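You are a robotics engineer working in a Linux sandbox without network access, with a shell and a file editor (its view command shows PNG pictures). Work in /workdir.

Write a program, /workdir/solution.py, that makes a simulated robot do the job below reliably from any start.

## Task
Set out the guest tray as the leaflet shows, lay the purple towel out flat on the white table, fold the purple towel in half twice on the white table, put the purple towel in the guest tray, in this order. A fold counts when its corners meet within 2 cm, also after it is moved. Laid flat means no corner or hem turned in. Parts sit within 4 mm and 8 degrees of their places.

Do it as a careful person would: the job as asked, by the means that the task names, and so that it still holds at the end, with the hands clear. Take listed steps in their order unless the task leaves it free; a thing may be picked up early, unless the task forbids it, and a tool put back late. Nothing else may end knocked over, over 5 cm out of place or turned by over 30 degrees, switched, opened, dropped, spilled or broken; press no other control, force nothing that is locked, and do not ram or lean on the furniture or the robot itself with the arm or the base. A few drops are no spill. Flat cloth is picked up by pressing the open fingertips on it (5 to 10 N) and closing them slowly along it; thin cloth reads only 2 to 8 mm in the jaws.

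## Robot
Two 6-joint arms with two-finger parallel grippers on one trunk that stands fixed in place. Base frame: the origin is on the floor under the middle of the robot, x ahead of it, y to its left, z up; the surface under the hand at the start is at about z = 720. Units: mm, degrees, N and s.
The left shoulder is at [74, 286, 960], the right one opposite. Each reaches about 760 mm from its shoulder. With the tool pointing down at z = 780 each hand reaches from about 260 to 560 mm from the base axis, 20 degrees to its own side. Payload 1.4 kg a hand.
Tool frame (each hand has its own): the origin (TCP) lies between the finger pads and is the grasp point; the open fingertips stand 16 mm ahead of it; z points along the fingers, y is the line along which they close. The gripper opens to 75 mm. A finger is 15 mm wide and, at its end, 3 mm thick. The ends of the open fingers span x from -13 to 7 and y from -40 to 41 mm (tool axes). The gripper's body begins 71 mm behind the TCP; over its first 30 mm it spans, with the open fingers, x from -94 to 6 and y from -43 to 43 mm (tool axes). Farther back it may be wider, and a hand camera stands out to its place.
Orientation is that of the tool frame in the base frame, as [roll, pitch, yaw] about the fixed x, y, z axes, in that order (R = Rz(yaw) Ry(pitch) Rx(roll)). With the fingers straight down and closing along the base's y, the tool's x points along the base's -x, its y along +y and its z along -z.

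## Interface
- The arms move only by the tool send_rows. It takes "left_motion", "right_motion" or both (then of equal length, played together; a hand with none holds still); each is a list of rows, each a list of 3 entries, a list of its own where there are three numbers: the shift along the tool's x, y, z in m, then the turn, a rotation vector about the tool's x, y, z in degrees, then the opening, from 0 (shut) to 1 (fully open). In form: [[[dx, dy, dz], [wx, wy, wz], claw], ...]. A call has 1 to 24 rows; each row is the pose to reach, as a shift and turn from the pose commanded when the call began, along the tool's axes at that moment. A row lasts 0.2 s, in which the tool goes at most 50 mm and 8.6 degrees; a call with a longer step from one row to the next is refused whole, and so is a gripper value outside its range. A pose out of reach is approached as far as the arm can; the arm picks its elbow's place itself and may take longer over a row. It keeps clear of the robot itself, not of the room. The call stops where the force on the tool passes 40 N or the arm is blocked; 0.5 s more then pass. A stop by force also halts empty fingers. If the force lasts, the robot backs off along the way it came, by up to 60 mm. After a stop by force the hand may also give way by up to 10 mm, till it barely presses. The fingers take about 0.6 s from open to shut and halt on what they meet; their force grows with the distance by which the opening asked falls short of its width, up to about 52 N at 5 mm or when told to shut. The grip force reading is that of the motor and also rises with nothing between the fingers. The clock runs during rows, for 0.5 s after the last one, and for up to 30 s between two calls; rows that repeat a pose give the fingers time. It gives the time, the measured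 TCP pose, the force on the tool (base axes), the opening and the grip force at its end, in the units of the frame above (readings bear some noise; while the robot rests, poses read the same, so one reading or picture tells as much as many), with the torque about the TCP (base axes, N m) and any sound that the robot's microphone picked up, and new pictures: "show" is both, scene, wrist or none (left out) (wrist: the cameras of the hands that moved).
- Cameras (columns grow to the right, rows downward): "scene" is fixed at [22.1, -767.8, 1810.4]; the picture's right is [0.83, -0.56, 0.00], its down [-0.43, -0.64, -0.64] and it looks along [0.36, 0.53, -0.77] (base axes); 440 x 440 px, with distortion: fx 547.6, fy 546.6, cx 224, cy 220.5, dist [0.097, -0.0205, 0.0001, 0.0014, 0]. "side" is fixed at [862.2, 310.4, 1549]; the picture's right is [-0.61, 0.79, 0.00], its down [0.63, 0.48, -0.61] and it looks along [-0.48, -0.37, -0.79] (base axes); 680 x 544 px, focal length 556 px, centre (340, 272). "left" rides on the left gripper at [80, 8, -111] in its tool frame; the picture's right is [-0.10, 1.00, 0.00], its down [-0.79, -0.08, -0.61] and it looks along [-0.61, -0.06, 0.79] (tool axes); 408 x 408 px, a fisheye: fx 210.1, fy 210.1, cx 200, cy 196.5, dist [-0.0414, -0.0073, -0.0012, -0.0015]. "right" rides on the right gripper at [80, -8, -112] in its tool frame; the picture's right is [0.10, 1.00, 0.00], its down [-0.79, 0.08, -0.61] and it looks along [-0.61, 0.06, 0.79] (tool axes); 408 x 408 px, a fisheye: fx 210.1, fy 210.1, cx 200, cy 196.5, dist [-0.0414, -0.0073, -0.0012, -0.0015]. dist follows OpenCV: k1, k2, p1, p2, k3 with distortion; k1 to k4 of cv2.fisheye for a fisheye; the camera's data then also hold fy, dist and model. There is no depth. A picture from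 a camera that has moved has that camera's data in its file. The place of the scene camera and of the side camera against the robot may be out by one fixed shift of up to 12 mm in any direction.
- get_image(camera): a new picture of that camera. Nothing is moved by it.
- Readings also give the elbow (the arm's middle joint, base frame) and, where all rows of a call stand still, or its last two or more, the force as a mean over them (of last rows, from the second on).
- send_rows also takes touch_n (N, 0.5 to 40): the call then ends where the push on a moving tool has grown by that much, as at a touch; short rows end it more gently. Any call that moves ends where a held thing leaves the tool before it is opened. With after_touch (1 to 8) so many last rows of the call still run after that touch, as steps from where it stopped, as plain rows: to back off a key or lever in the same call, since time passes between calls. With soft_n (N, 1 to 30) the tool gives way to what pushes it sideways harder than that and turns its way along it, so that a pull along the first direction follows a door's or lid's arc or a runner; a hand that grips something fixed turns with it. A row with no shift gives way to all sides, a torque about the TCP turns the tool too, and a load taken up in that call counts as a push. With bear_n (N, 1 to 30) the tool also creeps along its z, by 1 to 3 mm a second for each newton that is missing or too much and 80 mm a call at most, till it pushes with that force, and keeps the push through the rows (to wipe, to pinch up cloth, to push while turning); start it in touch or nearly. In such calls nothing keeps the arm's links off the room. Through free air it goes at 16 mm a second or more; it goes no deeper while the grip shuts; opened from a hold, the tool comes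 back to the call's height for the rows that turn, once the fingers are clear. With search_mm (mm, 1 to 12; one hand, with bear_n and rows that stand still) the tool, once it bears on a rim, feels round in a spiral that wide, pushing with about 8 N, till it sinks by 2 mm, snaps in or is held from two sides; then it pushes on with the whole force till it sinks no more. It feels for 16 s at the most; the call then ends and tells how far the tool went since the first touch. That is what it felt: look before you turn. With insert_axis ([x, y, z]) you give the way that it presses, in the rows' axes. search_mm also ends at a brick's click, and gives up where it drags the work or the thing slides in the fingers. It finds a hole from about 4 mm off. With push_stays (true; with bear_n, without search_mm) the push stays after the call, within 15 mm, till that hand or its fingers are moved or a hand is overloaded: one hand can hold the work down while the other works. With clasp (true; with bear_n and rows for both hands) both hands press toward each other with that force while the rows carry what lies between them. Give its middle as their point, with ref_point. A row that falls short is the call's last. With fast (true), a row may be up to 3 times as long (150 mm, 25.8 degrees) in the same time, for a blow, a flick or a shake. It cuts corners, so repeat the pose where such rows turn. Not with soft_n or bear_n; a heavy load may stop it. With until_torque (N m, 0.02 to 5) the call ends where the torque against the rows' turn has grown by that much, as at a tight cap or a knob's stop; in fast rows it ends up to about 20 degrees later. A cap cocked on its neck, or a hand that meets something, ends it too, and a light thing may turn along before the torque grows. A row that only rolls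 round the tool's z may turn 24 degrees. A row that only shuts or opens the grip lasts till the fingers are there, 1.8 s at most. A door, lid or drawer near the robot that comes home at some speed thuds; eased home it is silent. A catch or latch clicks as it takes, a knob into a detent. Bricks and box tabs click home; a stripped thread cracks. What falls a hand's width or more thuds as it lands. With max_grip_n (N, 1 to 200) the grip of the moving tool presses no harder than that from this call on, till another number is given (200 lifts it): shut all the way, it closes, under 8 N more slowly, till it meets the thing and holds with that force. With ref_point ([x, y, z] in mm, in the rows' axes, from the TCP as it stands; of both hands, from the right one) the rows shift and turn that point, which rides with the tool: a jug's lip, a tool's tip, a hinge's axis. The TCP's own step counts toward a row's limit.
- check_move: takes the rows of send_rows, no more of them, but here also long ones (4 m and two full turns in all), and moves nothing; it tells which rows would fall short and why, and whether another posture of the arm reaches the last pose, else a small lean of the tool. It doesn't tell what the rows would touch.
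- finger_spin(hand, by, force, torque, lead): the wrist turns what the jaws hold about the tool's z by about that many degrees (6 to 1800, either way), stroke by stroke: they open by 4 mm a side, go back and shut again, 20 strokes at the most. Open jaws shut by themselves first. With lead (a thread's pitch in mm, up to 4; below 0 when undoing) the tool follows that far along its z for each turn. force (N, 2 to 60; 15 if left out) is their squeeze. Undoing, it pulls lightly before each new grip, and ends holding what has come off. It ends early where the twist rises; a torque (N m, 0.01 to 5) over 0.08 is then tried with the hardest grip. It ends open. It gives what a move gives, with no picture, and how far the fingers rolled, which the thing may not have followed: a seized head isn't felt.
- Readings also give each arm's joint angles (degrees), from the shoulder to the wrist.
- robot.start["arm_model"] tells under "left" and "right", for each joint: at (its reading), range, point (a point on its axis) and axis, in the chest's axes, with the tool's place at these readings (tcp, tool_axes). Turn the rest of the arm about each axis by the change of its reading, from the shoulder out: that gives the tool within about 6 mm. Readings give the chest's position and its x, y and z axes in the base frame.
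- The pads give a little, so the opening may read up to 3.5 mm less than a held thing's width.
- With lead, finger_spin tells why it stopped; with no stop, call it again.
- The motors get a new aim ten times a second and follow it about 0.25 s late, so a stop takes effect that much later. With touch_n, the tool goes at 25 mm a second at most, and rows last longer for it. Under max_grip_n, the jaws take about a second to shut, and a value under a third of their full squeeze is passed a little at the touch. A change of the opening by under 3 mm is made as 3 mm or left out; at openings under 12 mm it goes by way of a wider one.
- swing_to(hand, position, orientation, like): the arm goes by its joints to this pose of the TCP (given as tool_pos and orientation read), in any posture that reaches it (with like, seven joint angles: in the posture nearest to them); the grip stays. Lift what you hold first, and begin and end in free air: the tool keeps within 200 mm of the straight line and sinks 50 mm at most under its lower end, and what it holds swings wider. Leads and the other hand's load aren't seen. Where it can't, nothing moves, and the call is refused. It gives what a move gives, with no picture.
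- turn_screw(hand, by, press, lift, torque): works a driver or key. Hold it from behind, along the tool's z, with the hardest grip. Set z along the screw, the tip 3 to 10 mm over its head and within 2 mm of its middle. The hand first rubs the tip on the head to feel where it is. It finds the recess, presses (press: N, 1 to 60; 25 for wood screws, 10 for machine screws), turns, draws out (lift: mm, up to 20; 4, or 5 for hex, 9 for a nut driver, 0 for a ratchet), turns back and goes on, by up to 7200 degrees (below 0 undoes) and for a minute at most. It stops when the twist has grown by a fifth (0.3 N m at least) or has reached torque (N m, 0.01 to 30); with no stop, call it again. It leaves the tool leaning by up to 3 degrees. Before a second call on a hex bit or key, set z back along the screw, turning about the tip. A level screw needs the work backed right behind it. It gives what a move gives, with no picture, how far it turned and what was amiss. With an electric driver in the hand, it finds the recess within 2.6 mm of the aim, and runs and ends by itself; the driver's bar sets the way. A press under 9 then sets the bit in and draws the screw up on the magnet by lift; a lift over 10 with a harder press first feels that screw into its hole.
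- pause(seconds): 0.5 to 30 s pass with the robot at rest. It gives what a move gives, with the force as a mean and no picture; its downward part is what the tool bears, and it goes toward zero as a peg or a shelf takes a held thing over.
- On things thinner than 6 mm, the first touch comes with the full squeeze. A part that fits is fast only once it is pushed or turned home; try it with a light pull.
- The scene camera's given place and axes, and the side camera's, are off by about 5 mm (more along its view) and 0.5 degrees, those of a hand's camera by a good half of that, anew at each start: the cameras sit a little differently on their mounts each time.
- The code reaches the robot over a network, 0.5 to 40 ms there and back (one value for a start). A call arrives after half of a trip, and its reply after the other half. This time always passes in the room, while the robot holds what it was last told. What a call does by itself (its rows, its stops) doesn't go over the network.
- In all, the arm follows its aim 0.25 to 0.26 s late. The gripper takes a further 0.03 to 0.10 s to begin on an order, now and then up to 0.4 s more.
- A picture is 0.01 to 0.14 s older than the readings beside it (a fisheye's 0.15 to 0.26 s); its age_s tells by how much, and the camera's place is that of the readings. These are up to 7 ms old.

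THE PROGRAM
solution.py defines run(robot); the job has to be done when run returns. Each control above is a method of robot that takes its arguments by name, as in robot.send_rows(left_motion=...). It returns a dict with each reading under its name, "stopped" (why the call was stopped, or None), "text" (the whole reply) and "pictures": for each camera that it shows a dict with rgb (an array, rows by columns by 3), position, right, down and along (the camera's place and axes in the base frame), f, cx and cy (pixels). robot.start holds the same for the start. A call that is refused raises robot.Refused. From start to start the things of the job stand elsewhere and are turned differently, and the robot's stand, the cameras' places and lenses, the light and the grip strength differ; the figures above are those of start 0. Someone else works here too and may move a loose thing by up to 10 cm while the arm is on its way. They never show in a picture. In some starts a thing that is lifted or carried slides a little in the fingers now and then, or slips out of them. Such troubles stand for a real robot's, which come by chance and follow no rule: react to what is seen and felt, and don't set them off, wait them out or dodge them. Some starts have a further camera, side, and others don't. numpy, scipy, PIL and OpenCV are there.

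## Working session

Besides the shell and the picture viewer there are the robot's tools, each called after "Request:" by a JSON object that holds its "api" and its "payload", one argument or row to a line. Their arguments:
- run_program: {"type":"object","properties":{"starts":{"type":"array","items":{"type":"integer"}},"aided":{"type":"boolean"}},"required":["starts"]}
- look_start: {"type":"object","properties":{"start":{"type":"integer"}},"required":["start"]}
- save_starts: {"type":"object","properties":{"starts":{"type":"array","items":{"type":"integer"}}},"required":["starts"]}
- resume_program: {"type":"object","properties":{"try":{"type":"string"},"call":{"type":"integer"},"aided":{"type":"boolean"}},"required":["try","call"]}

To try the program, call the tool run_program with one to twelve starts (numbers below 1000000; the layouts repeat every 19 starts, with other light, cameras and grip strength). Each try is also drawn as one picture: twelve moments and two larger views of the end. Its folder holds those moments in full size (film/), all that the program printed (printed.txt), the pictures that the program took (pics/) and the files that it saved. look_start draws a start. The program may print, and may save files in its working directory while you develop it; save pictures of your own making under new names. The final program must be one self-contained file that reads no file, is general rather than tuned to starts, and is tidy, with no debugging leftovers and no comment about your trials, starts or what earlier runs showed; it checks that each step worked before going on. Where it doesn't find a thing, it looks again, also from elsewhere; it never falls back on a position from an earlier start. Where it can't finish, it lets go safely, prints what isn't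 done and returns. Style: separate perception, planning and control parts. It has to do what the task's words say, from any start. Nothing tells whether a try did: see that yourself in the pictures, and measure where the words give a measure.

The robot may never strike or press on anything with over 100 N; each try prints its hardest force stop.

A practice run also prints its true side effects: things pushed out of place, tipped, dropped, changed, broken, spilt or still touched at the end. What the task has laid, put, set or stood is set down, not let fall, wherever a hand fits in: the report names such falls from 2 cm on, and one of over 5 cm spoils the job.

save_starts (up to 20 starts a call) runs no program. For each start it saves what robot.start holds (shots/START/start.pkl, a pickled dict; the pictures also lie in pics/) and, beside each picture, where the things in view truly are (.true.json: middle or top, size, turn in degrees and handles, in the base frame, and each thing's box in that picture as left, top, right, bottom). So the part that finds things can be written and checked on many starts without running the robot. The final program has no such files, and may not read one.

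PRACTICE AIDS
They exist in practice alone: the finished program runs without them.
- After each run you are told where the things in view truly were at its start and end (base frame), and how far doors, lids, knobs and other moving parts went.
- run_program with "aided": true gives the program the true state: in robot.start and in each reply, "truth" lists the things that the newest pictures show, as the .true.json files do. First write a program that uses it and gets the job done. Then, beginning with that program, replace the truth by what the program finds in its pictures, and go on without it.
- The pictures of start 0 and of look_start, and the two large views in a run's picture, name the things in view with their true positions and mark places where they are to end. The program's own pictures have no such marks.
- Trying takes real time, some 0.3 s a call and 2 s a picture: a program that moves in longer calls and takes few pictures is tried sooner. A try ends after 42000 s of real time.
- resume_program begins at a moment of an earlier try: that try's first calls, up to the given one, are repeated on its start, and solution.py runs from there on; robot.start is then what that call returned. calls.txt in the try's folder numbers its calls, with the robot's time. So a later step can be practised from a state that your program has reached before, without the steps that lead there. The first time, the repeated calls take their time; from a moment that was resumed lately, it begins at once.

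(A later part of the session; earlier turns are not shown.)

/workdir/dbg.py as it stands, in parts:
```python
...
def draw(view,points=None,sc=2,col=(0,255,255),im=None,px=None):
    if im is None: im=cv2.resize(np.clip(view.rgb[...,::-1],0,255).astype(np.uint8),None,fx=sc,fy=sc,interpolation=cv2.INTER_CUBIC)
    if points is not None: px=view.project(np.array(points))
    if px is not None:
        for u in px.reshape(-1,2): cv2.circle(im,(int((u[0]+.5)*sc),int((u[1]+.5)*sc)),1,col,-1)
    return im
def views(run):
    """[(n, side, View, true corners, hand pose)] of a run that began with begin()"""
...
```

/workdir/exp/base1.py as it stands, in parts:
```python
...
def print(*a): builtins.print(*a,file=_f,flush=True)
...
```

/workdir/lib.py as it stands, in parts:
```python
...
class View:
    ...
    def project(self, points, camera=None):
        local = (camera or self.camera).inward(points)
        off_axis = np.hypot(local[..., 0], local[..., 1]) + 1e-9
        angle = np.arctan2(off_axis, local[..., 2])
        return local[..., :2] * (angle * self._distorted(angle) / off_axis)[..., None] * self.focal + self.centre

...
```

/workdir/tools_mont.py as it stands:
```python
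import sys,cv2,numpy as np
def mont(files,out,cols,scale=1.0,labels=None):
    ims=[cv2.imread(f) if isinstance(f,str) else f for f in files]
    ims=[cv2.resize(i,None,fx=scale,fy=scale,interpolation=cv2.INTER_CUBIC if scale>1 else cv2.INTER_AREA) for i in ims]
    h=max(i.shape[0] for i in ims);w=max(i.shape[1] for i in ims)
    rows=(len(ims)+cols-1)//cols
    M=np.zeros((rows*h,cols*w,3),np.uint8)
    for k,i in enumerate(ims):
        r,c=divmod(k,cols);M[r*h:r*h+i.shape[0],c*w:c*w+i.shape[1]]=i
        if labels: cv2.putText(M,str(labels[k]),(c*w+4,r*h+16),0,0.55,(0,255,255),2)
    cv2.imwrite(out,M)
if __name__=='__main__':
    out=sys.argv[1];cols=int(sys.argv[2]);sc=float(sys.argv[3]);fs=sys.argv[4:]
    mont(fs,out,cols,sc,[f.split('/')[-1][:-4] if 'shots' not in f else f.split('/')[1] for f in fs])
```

Request:
{"api": "run_program", "payload": {
  "starts": [2,12,3],
  "aided": true
}}

```text
start 2: the program ran to its end; ended at 50 s after 54 calls; force stops 0; side effects: none; picture: runs/015_start2/film.png
truly, at the start (base frame, mm): small shampoo bottle middle [415.0, -435.0, 770.0], turned -83.0 degrees; small conditioner bottle middle [488.0, -356.0, 770.0], turned -94.0 degrees; small body wash bottle middle [480.0, -435.0, 770.0], turned -97.0 degrees; small lotion bottle middle [415.0, -365.0, 770.0], turned -97.0 degrees; china soap dish middle [325.0, -373.0, 736.0], turned -88.0 degrees; guest soap middle [240.0, -445.0, 739.0], turned -92.0 degrees; cotton pad jar middle [354.0, -460.0, 756.0], turned -68.0 degrees; wooden jar lid middle [228.0, -370.0, 737.0], turned -88.0 degrees; purple towel middle [569.0, 234.0, 733.0], its own corners [[618.0, 57.0, 727.0], [711.0, 312.0, 723.0], [489.0, 411.0, 725.0], [426.0,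 160.0, 723.0]], 54% lying open; white table top [565.0, -310.0, 720.0], turned -90.0 degrees; guest tray top [355.0, -105.0, 734.0], turned -90.0 degrees; bamboo guest tray middle [355.0, -162.0, 741.0], turned -90.0 degrees; green work board middle [345.0, -240.0, 724.0], turned -90.0 degrees
truly, at the end (base frame, mm): small shampoo bottle middle [415.0, -435.0, 770.0], turned -83.0 degrees; small conditioner bottle middle [488.0, -356.0, 770.0], turned -94.0 degrees; small body wash bottle middle [480.0, -435.0, 770.0], turned -97.0 degrees; small lotion bottle middle [415.0, -365.0, 770.0], turned -97.0 degrees; china soap dish middle [325.0, -373.0, 736.0], turned -88.0 degrees; guest soap middle [240.0, -445.0, 739.0], turned -92.0 degrees; cotton pad jar middle [354.0, -460.0, 756.0], turned -68.0 degrees; wooden jar lid middle [228.0, -370.0, 737.0], turned -88.0 degrees; purple towel middle [569.0, 234.0, 733.0], its own corners [[618.0, 57.0, 727.0], [711.0, 312.0, 723.0], [489.0, 411.0, 725.0], [426.0, 160.0, 723.0]], 54% lying open; white table top [565.0, -310.0, 720.0], turned -90.0 degrees; guest tray top [355.0, -105.0, 734.0], turned -90.0 degrees; bamboo guest tray middle [355.0, -162.0, 741.0], turned -90.0 degrees; green work board middle [345.0, -240.0, 724.0], turned -90.0 degrees

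start 12: the program ran to its end; ended at 47 s after 54 calls; force stops 0; side effects: none; picture: runs/015_start12/film.png
truly, at the start (base frame, mm): small shampoo bottle middle [407.0, -429.0, 770.0], turned -24.0 degrees; small conditioner bottle middle [475.0, -351.0, 770.0], turned 54.0 degrees; small body wash bottle middle [480.0, -435.0, 770.0], turned -97.0 degrees; small lotion bottle middle [415.0, -365.0, 770.0], turned -97.0 degrees; china soap dish middle [325.0, -373.0, 736.0], turned -88.0 degrees; guest soap middle [240.0, -445.0, 739.0], turned -92.0 degrees; cotton pad jar middle [337.0, -453.0, 756.0], turned -90.0 degrees; wooden jar lid middle [228.0, -370.0, 737.0], turned -88.0 degrees; purple towel middle [529.0, 217.0, 733.0], its own corners [[585.0, 42.0, 727.0], [668.0, 300.0, 723.0], [442.0, 391.0, 725.0], [389.0, 138.0, 723.0]], 54% lying open; white table top [565.0, -310.0, 720.0], turned -90.0 degrees; guest tray top [355.0, -105.0, 734.0], turned -90.0 degrees; bamboo guest tray middle [355.0, -162.0, 741.0], turned -90.0 degrees; green work board middle [345.0, -240.0, 724.0], turned -90.0 degrees
truly, at the end (base frame, mm): small shampoo bottle middle [407.0, -429.0, 770.0], turned -24.0 degrees; small conditioner bottle middle [475.0, -351.0, 770.0], turned 54.0 degrees; small body wash bottle middle [480.0, -435.0, 770.0], turned -97.0 degrees; small lotion bottle middle [415.0, -365.0, 770.0], turned -97.0 degrees; china soap dish middle [325.0, -373.0, 736.0], turned -88.0 degrees; guest soap middle [240.0, -445.0, 739.0], turned -92.0 degrees; cotton pad jar middle [337.0, -453.0, 756.0], turned -90.0 degrees; wooden jar lid middle [228.0, -370.0, 737.0], turned -88.0 degrees; purple towel middle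 [529.0, 217.0, 733.0], its own corners [[585.0, 42.0, 727.0], [668.0, 300.0, 723.0], [442.0, 391.0, 725.0], [389.0, 138.0, 723.0]], 54% lying open; white table top [565.0, -310.0, 720.0], turned -90.0 degrees; guest tray top [355.0, -105.0, 734.0], turned -90.0 degrees; bamboo guest tray middle [355.0, -162.0, 741.0], turned -90.0 degrees; green work board middle [345.0, -240.0, 724.0], turned -90.0 degrees

start 3: the program ran to its end; ended at 50 s after 54 calls; force stops 0; side effects: none; picture: runs/015_start3/film.png
truly, at the start (base frame, mm): small shampoo bottle middle [415.0, -535.0, 770.0], turned -83.0 degrees; small conditioner bottle middle [472.0, -473.0, 770.0], turned -117.0 degrees; small body wash bottle middle [494.0, -548.0, 770.0], turned 58.0 degrees; small lotion bottle middle [415.0, -465.0, 770.0], turned -97.0 degrees; china soap dish middle [325.0, -473.0, 736.0], turned -88.0 degrees; guest soap middle [240.0, -545.0, 739.0], turned -92.0 degrees; cotton pad jar middle [308.0, -548.0, 756.0], turned 90.0 degrees; wooden jar lid middle [228.0, -470.0, 737.0], turned -88.0 degrees; purple towel middle [564.0, 101.0, 733.0], its own corners [[630.0, -70.0, 727.0], [698.0, 193.0, 723.0], [467.0, 269.0, 725.0], [429.0, 14.0, 723.0]], 54% lying open; white table top [565.0, -410.0, 720.0], turned -90.0 degrees; guest tray top [355.0, -205.0, 734.0], turned -90.0 degrees; bamboo guest tray middle [355.0, -262.0, 741.0], turned -90.0 degrees; green work board middle [345.0, -340.0, 724.0], turned -90.0 degrees
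truly, at the end (base frame, mm): small shampoo bottle middle [415.0, -535.0, 770.0], turned -83.0 degrees; small conditioner bottle middle [472.0, -473.0, 770.0], turned -117.0 degrees; small body wash bottle middle [494.0, -548.0, 770.0], turned 58.0 degrees; small lotion bottle middle [415.0, -465.0, 770.0], turned -97.0 degrees; china soap dish middle [325.0, -473.0, 736.0], turned -88.0 degrees; guest soap middle [240.0, -545.0, 739.0], turned -92.0 degrees; cotton pad jar middle [308.0, -548.0, 756.0], turned 90.0 degrees; wooden jar lid middle [228.0, -470.0, 737.0], turned -88.0 degrees; purple towel middle [564.0, 101.0, 733.0], its own corners [[630.0, -70.0, 727.0], [698.0, 193.0, 723.0], [467.0, 269.0, 725.0], [429.0, 14.0, 723.0]], 54% lying open; white table top [565.0, -410.0, 720.0], turned -90.0 degrees; guest tray top [355.0, -205.0, 734.0], turned -90.0 degrees; bamboo guest tray middle [355.0, -262.0, 741.0], turned -90.0 degrees; green work board middle [345.0, -340.0, 724.0], turned -90.0 degrees
```

```bash
cd /workdir && for k in 2 12; do cat runs/015_start$k/out.txt | tr -s ' ' | cut -c1-170; done
```

```text
#8 t=12 w=42 taught
near [-7.2 -0.2 3.1 -0. -0.5 0.5] 311 [27.3 15.9 96.9 62.4 87.7 29.1] lean 0.4 [-1.1 0.4 -1. ] [ 2. -3. 0.]
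far [-11. 2.2 -3.5 0.5 3.1 0. ] 137 [18.7 53. 37.1 79.7 87.9 20.1] lean 5.4 [-4.2 0.5 -2.4] [-8. -7. 0.]
paused [-6.8 -0.2 2.9 -0.3 -0.7 0. ] 122 [18.7 52.9 37.2 79.5 87.9 20.1] lean 5.5 [-4.9 1.1 -2.1] [ -1. -12. 3.]
lean -20 [-0.8 1.4 2.8 -0.5 -0.3 0.5] 337 [25.2 45.2 64.1 83.5 79.8 25.6] lean -18.8 [0.2 0.2 0.5] [ 3. -4. 0.]
lean -10 [-1.4 1. 2.4 -0.4 -0.1 0.4] 305 [26.6 37.5 73.8 75.5 83. 27.7] lean -12.1 [ 1.9 -0.1 0.7] [-5. 0. -4.]
lean -5 [-2.4 0.6 3. -0.2 -0.1 0.4] 277 [27.6 32.7 80.4 67. 85.6 29.1] lean -5.0 [ 2.7 0.4 -0.4] [-4. 4. -3.]
lean 0 [-1.6 0.7 2.2 -0.2 0.1 0.4] 254 [28.7 28.5 86. 61.2 88.3 30.3] lean 0.1 [ 2.2 -1.5 -0.6] [-2. 4. -1.]
lean 5 [-3.6 0.4 1.5 -0.2 -0.1 0.4] 241 [29.5 24.2 91.4 55.7 90.4 31.2] lean 4.9 [1.9 0. 0.9] [-4. 1. 2.]
lean 10 [-1.8 0.7 0.3 -0.2 0.1 0.1] 218 [30.8 20.8 96. 50.8 93.3 31.9] lean 9.7 [ 0.8 -0.9 0. ] [ 1. 4. -1.]
lean 15 [-2.2 0.5 -0.6 -0.2 0. 0.1] 207 [ 32.1 16.7 101.9 44.4 96.2 32.8] lean 15.0 [ 1.4 -0.6 0.4] [-2. 2. -1.]
lean 20 [-3.6 0.3 -0.5 -0.1 -0.1 0.2] 199 [ 33.3 13. 107.6 38.1 99.3 33.4] lean 20.3 [ 2.1 -1.1 0. ] [-1. 6. -1.]
lean 30 [-2.5 0.6 -0.3 0.1 0. 0. ] 169 [ 36.4 6.9 116.8 26.9 105.7 34.2] lean 30.2 [ 1.9 -0.6 -0.5] [0. 0. 1.]
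lean 15 [-4.1 -0.8 0.6 -0.1 -0.2 -0. ] 210 [ 32.1 15.9 102.9 43.3 96.5 32.5] lean 15.8 [-1.5 0.4 -0.9] [ 1. -2. 2.]
lean 10 [-3.6 -0.8 1. -0.1 -0.1 0. ] 231 [30.7 20.4 96.6 50.2 93.1 32.1] lean 9.8 [-1.2 0.9 -0.6] [-2. -2. 0.]
lean 5 [-3.8 -0.7 1.4 -0.2 -0.2 0.1] 239 [29.8 24.6 91.1 55.9 90.8 31.1] lean 4.9 [-2.2 1.4 -0.9] [1. 2. 1.]
lean 0 [-2.2 -0.5 1.6 -0.2 -0.1 -0.1] 245 [28.6 28.1 86.4 60.9 88.2 30.5] lean 0.3 [-1.6 0.8 0.6] [ 4. -3. 3.]
lean -10 [-3.1 -1. 3.6 -0.3 -0.3 0.2] 316 [26.7 37.4 73.8 73.3 83.5 27.9] lean -9.8 [-1.6 1. -0.6] [-1. -2. 2.]
yaw-90 lean -20 [-4.4 5.2 -2.3 -1.5 -1. 1. ] 69 [ 35.8 46.2 60.1 83.3 76.4 -54.1] lean -18.2 [-1.5 -0.1 -1. ] [-4. -6. 4.]
yaw-90 lean -10 [-2. 1.2 -1. -0.7 -0.4 0.6] 75 [ 37.9 38.4 70.4 76.3 81.8 -51.3] lean -11.4 [ 3. -1. -0.1] [-1. 2. 2.]
yaw-90 lean 0 [-3.2 1.5 -0.9 -0.5 -0.3 0.7] 70 [ 40.5 30.5 82.7 62.5 88.4 -48. ] lean -0.0 [ 2.5 -1. 0.6] [-1. 6. 1.]
yaw-90 lean 10 [ 43.4 -11.5 -10.7 -0.3 8. 0.3] 47 [ 43.3 24. 93. 51.3 95.2 -45.4] lean 10.0 [ 1. -1. 0.2] [-2. 3. -4.]
yaw-90 lean 20 [-7.5 0.8 -2.3 -0.3 -0.9 0.8] 52 [ 46.6 18.7 103. 40.2 103. -43.3] lean 20.0 [ 1.4 -1.2 -0.9] [-1. 5. -3.]
yaw-90 lean 30 [-2.4 -2.8 0.9 0.7 -0.4 0.4] 39 [ 49.4 14.4 111.8 29. 110.7 -42.8] lean 29.9 [ 0.4 -0.3 0. ] [-3. 6. 2.]
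#8 t=12 w=40 taught
near [-8.8 0.1 0. 0. -0.5 0.7] 294 [28.9 15.5 98.3 61.1 89.8 30.4] lean 0.6 [-2.1 0.6 -0.6] [ 4. -3. -3.]
far [-12.1 3. 1.7 2.3 5.3 0.3] 116 [18.9 53.4 35.5 77.4 89.5 20.3] lean 8.2 [-4.3 1.7 -1.8] [ -4. -23. -2.]
paused [ 14.9 34.1 -24.2 -7.5 3.2 -1.4] 78 [18.9 54.2 34.8 77.5 89.5 20.3] lean 8.0 [-3.9 1.3 -2.2] [ -9. -27. 1.]
 #15 t=19.3 ['left hand out of reach, approached as far as the arm can:row 4 (row 4: joint 4 at its end (1 is at the shoulder); short by 8.0 ']
lean -20 [ 7. 0.5 6.4 -2.4 -4.4 0.3] 271 [23.8 47.4 57.1 82. 83.5 24.6] lean -12.7 [ 2.2 -0.5 -0.2] [-12. -20. 0.]
lean -10 [ 1.4 2.6 0.3 -0.8 0.4 0.2] 298 [27.3 37.1 75. 78.8 83.9 28.6] lean -16.3 [ 1. -0.4 0. ] [-3. -1. -1.]
lean -5 [-2.2 1.6 0.3 -0.4 0.1 0.4] 267 [28.3 32.7 80.5 66.3 87.1 29.7] lean -4.8 [ 1.4 -1.7 0.7] [-1. 0. -2.]
lean 0 [-3.3 1.5 -1.4 -0.4 0.1 0.4] 243 [29.2 28.5 86.2 60.7 89.3 30.8] lean -0.2 [ 0.1 -0.7 0.7] [0. 0. 0.]
lean 5 [-3.2 0.8 -0.9 -0.2 0.2 0.3] 231 [30.5 24. 92. 55.1 92.4 32.2] lean 5.1 [ 1.3 -1.1 0.5] [-2. 4. 0.]
lean 10 [-3.3 0.6 -1.5 -0.1 0.1 0.3] 216 [31.5 20.3 97.1 49.5 94.4 32.6] lean 9.6 [ 1.7 -0.9 0.4] [-1. 4. -3.]
lean 15 [-6.6 0.2 -0.6 0.2 -0.1 0.4] 195 [ 33. 16.6 102.6 43.5 98.2 33.8] lean 15.3 [ 1.9 -1.4 0. ] [-2. 2. -2.]
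lean 20 [-4. 0.5 -1.4 0.2 0.2 0.3] 189 [ 34.3 12.8 107.8 38.2 100.9 34.4] lean 19.9 [ 1.3 -0.2 -0.1] [ 1. 3. -3.]
lean 30 [-5.7 -0.1 -2.4 0.4 0.1 0.5] 173 [ 37.4 6.9 116. 28.5 107.5 35.3] lean 29.6 [ 1.6 -0.4 -0.1] [ 3. 3. -3.]
lean 15 [-6.1 -1.3 -0.6 0.3 -0.1 0.2] 200 [ 32.7 16.6 105. 39.9 98.4 32.7] lean 16.3 [-1.9 0.4 -0.6] [-2. -1. 2.]
lean 10 [-7.1 -1.2 -1. 0. -0.3 0.2] 209 [31.6 20.8 98. 47.9 95.1 32.7] lean 10.2 [-0.9 0.1 -1.1] [ 0. -6. 3.]
lean 5 [-4.8 -1.1 -0.2 0. -0.1 0.1] 236 [30.5 24.9 92. 54.3 92.4 31.6] lean 5.0 [-1.1 1.1 -0.7] [-1. 1. 1.]
lean 0 [-3.5 -0.7 -0.5 -0.2 -0.1 0.1] 240 [29.3 28.3 87.3 59.7 89.6 30.9] lean 0.1 [-1.1 1.2 -0.4] [ 3. -1. 3.]
lean -10 [-3.2 -0.6 1.8 -0.3 -0.2 0.2] 293 [27.4 37. 76.6 70.4 85. 28.3] lean -9.8 [-2.2 1.1 -0.5] [-2. -1. -5.]
yaw-90 lean -20 [-2.5 2.9 -3.5 -1.2 -0.5 0.5] 69 [ 36.8 46.2 61.7 82.1 76.7 -53.5] lean -19.7 [ 0.3 -1.6 -0.4] [3. 2. 1.]
yaw-90 lean -10 [-4.1 2.6 -3. -1. -0.5 0.6] 81 [ 38.8 38.3 70.1 74.4 82.8 -50. ] lean -10.4 [ 1.5 -0.5 1.7] [-3. -1. -3.]
yaw-90 lean 0 [-3.4 2.6 -4.1 -0.8 -0.1 0.4] 80 [ 41.7 30.2 82.9 62.5 89.7 -46.7] lean -0.4 [ 2.2 -1.9 1.3] [3. 2. 2.]
yaw-90 lean 10 [ 36.1 -9.3 -10.3 -0.3 7.1 0.5] 56 [ 44.5 23. 94.6 50.1 96.7 -44.2] lean 10.1 [ 1.9 -1.4 0. ] [ 1. 0. -2.]
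yaw-90 lean 20 [ 2.2 6. -8.4 -1.4 0.7 -0.1] 59 [ 48. 18.3 103.4 40.3 104.8 -42. ] lean 19.8 [ 1.3 -2. 0.5] [ 1. 3. -4.]
yaw-90 lean 30 [-3.5 -3.6 -1.2 1. -0.1 0.5] 43 [ 51.1 14.1 112.4 29.4 113.1 -40.4] lean 29.8 [ 0.8 -2.2 0.1] [ 3. 1. -1.]
```

```bash
cd /workdir && cat > t28.py <<'E'
import re,sys,numpy as np,glob
run=sys.argv[1]
for f in sorted(glob.glob(f'runs/{run}_start*/out.txt')):
    S={'left':[],'right':[]};var=''
    for l in open(f):
        if l.startswith('variant'): var=l[8:].split('yb')[0].replace(' ','')
        m=re.search(r'short (\w+) loop (\S+) stripe (\S+) tip (\S+) (\S+) (\S+) w (\S+)',l)
        if m: S[m[1]].append(m.groups()[1:])
        m=re.search(r'TOWEL FOLD1 (\[\[.*?\]\])',l)
        if m:
            C=np.array(eval(m[1]));print(f.split('start')[1][:-8],var)
            for s,d in(('right',C[3]-C[0]),('left',C[2]-C[1])): print('   ',s[0],' | '.join(' '.join(x[:5]) for x in (S[s][0],S[s][-2],S[s][-1])),'n',len(S[s]),'w',S[s][0][5],'=>',d)
            break
E
python t28.py 014 | paste - - - | cut -c1-260 | tr -s ' '
```

```text
0 (32,44,1,4)	 r 29.3 27.0 78 17 790 | 5.1 -0.1 47 19 783 | -4.5 -8.3 29 19 739 n 4 w 4.1 => [13 7 15]	 l 33.8 33.7 76 18 785 | -1.1 5.8 33 21 782 | 0.7 -6.4 9 17 739 n 4 w 3.8 => [17 -7 2]
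1 (40,36,1,0)	 r -2.3 10.7 85 19 785 | -7.0 -0.5 65 24 792 | -6.9 -1.2 46 19 744 n 4 w 4.4 => [-7 3 13]	 l 12.9 19.8 85 13 785 | -1.2 -0.6 59 19 782 | -0.5 -5.1 37 20 739 n 4 w 4.8 => [ 5 -6 0]
12 (40,36,-1,4)	 r 30.3 -3.6 89 41 786 | 30.3 -3.6 89 41 786 | 30.7 -15.2 67 31 742 n 2 w 2.3 => [-51 -21 3]	 l 25.5 -13.2 80 25 781 | 25.5 -13.2 80 25 781 | 29.5 -14.5 60 24 740 n 2 w 2.8 => [-69 -22 8]
15 (32,36,1,4)	 r 31.4 25.2 77 32 787 | 17.5 3.9 46 21 778 | -8.3 -11.4 17 24 744 n 4 w 4.1 => [13 1 16]	 l 34.8 31.2 77 11 784 | 6.3 1.1 44 21 784 | 1.8 -6.1 22 23 739 n 4 w 5.0 => [9 0 6]
16 (32,44,1,0)	 r -5.5 8.8 74 21 796 | -9.9 -4.4 63 19 775 | -12.2 -7.6 35 22 750 n 4 w 4.9 => [ 7 12 15]	 l 24.9 22.9 74 20 784 | 7.9 0.7 38 20 783 | 0.6 -5.6 16 21 738 n 4 w 3.6 => [19 -1 0]
17 (26,44,1,4)	 r 10.7 16.6 68 21 793 | -4.1 -4.7 47 22 781 | -3.5 -8.2 25 20 744 n 4 w 5.4 => [ 8 6 16]	 l 40.0 34.6 67 20 785 | 9.6 5.6 26 21 783 | 32.3 10.8 19 19 738 n 4 w 2.3 => [18 1 5]
18 (26,40,1,0)	 r 0.0 11.7 68 22 802 | -13.4 -8.0 50 24 786 | 3.6 -4.5 32 16 746 n 4 w 3.8 => [ 5 -1 16]	 l 33.1 26.5 65 19 785 | 6.0 -0.3 28 19 781 | 31.2 10.8 28 23 740 n 4 w 2.6 => [25 -8 1]
2 (40,44,1,4)	 r -3.7 7.9 82 23 786 | -4.8 0.2 74 20 781 | -6.8 -2.0 52 19 743 n 4 w 4.6 => [-3 5 16]	 l 22.2 24.9 77 14 785 | 1.1 0.0 49 18 782 | -10.4 -8.7 26 19 739 n 4 w 3.7 => [13 -9 0]
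3 (40,44,1,0)	 r 20.0 17.7 86 26 792 | 15.6 1.8 54 22 779 | 15.5 -3.5 34 21 744 n 4 w 4.0 => [14 3 18]	 l 6.5 13.8 82 13 784 | -5.4 -4.0 64 21 783 | 0.4 -5.1 44 20 740 n 4 w 4.7 => [ 7 -5 0]
5 (32,36,-1,0)	 r 17.4 17.6 81 24 786 | 16.0 6.5 58 19 785 | -5.6 -9.3 24 27 750 n 4 w 3.8 => [ 8 0 15]	 l 20.5 21.6 68 10 786 | 7.2 3.0 42 19 782 | 6.6 -4.1 19 24 739 n 4 w 3.2 => [11 -4 2]
7 (40,44,-1,4)	 r 0.6 11.1 82 34 797 | -5.4 -1.9 69 22 788 | -2.5 -4.3 49 24 736 n 3 w 3.5 => [-2 -4 15]	 l 17.6 20.5 83 16 784 | 4.7 2.9 61 20 783 | 5.7 -0.7 43 20 739 n 3 w 6.6 => [ 7 -2 1]
9 (40,44,1,4)	 r 7.3 9.4 83 21 791 | -5.7 -3.6 68 22 791 | -8.7 -8.1 47 21 746 n 4 w 4.2 => [-32 5 6]	 l 19.4 21.4 83 15 784 | -0.4 -1.6 55 19 783 | -7.2 -6.9 35 20 740 n 4 w 5.0 => [-4 -6 32]
```

```bash
cd /workdir && cat > t29.py <<'E'
from dbg import *
ims=[];lab=[]
for run in ('014_start17','014_start3','014_start0','014_start16'):
    N=int([l for l in open(f'runs/{run}/out.txt') if 'TOWEL FOLD1' in l][0].split()[0][1:])
    for n,side,v,C,P in [x for x in views(run) if x[0]>=N][:3]:
        u=v.project(C[3]).astype(int);u=np.clip(u,45,360);im=draw(v,C[[0,3]],4,(0,0,255))
        ims.append(im[(u[1]-45)*4:(u[1]+45)*4,(u[0]-45)*4:(u[0]+45)*4]);lab.append(f'{run[9:]} {n}{side[0]}')
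mont(ims,'tmp/a.png',6,.7,lab)
E
python t29.py
```

```text
(no output)
```

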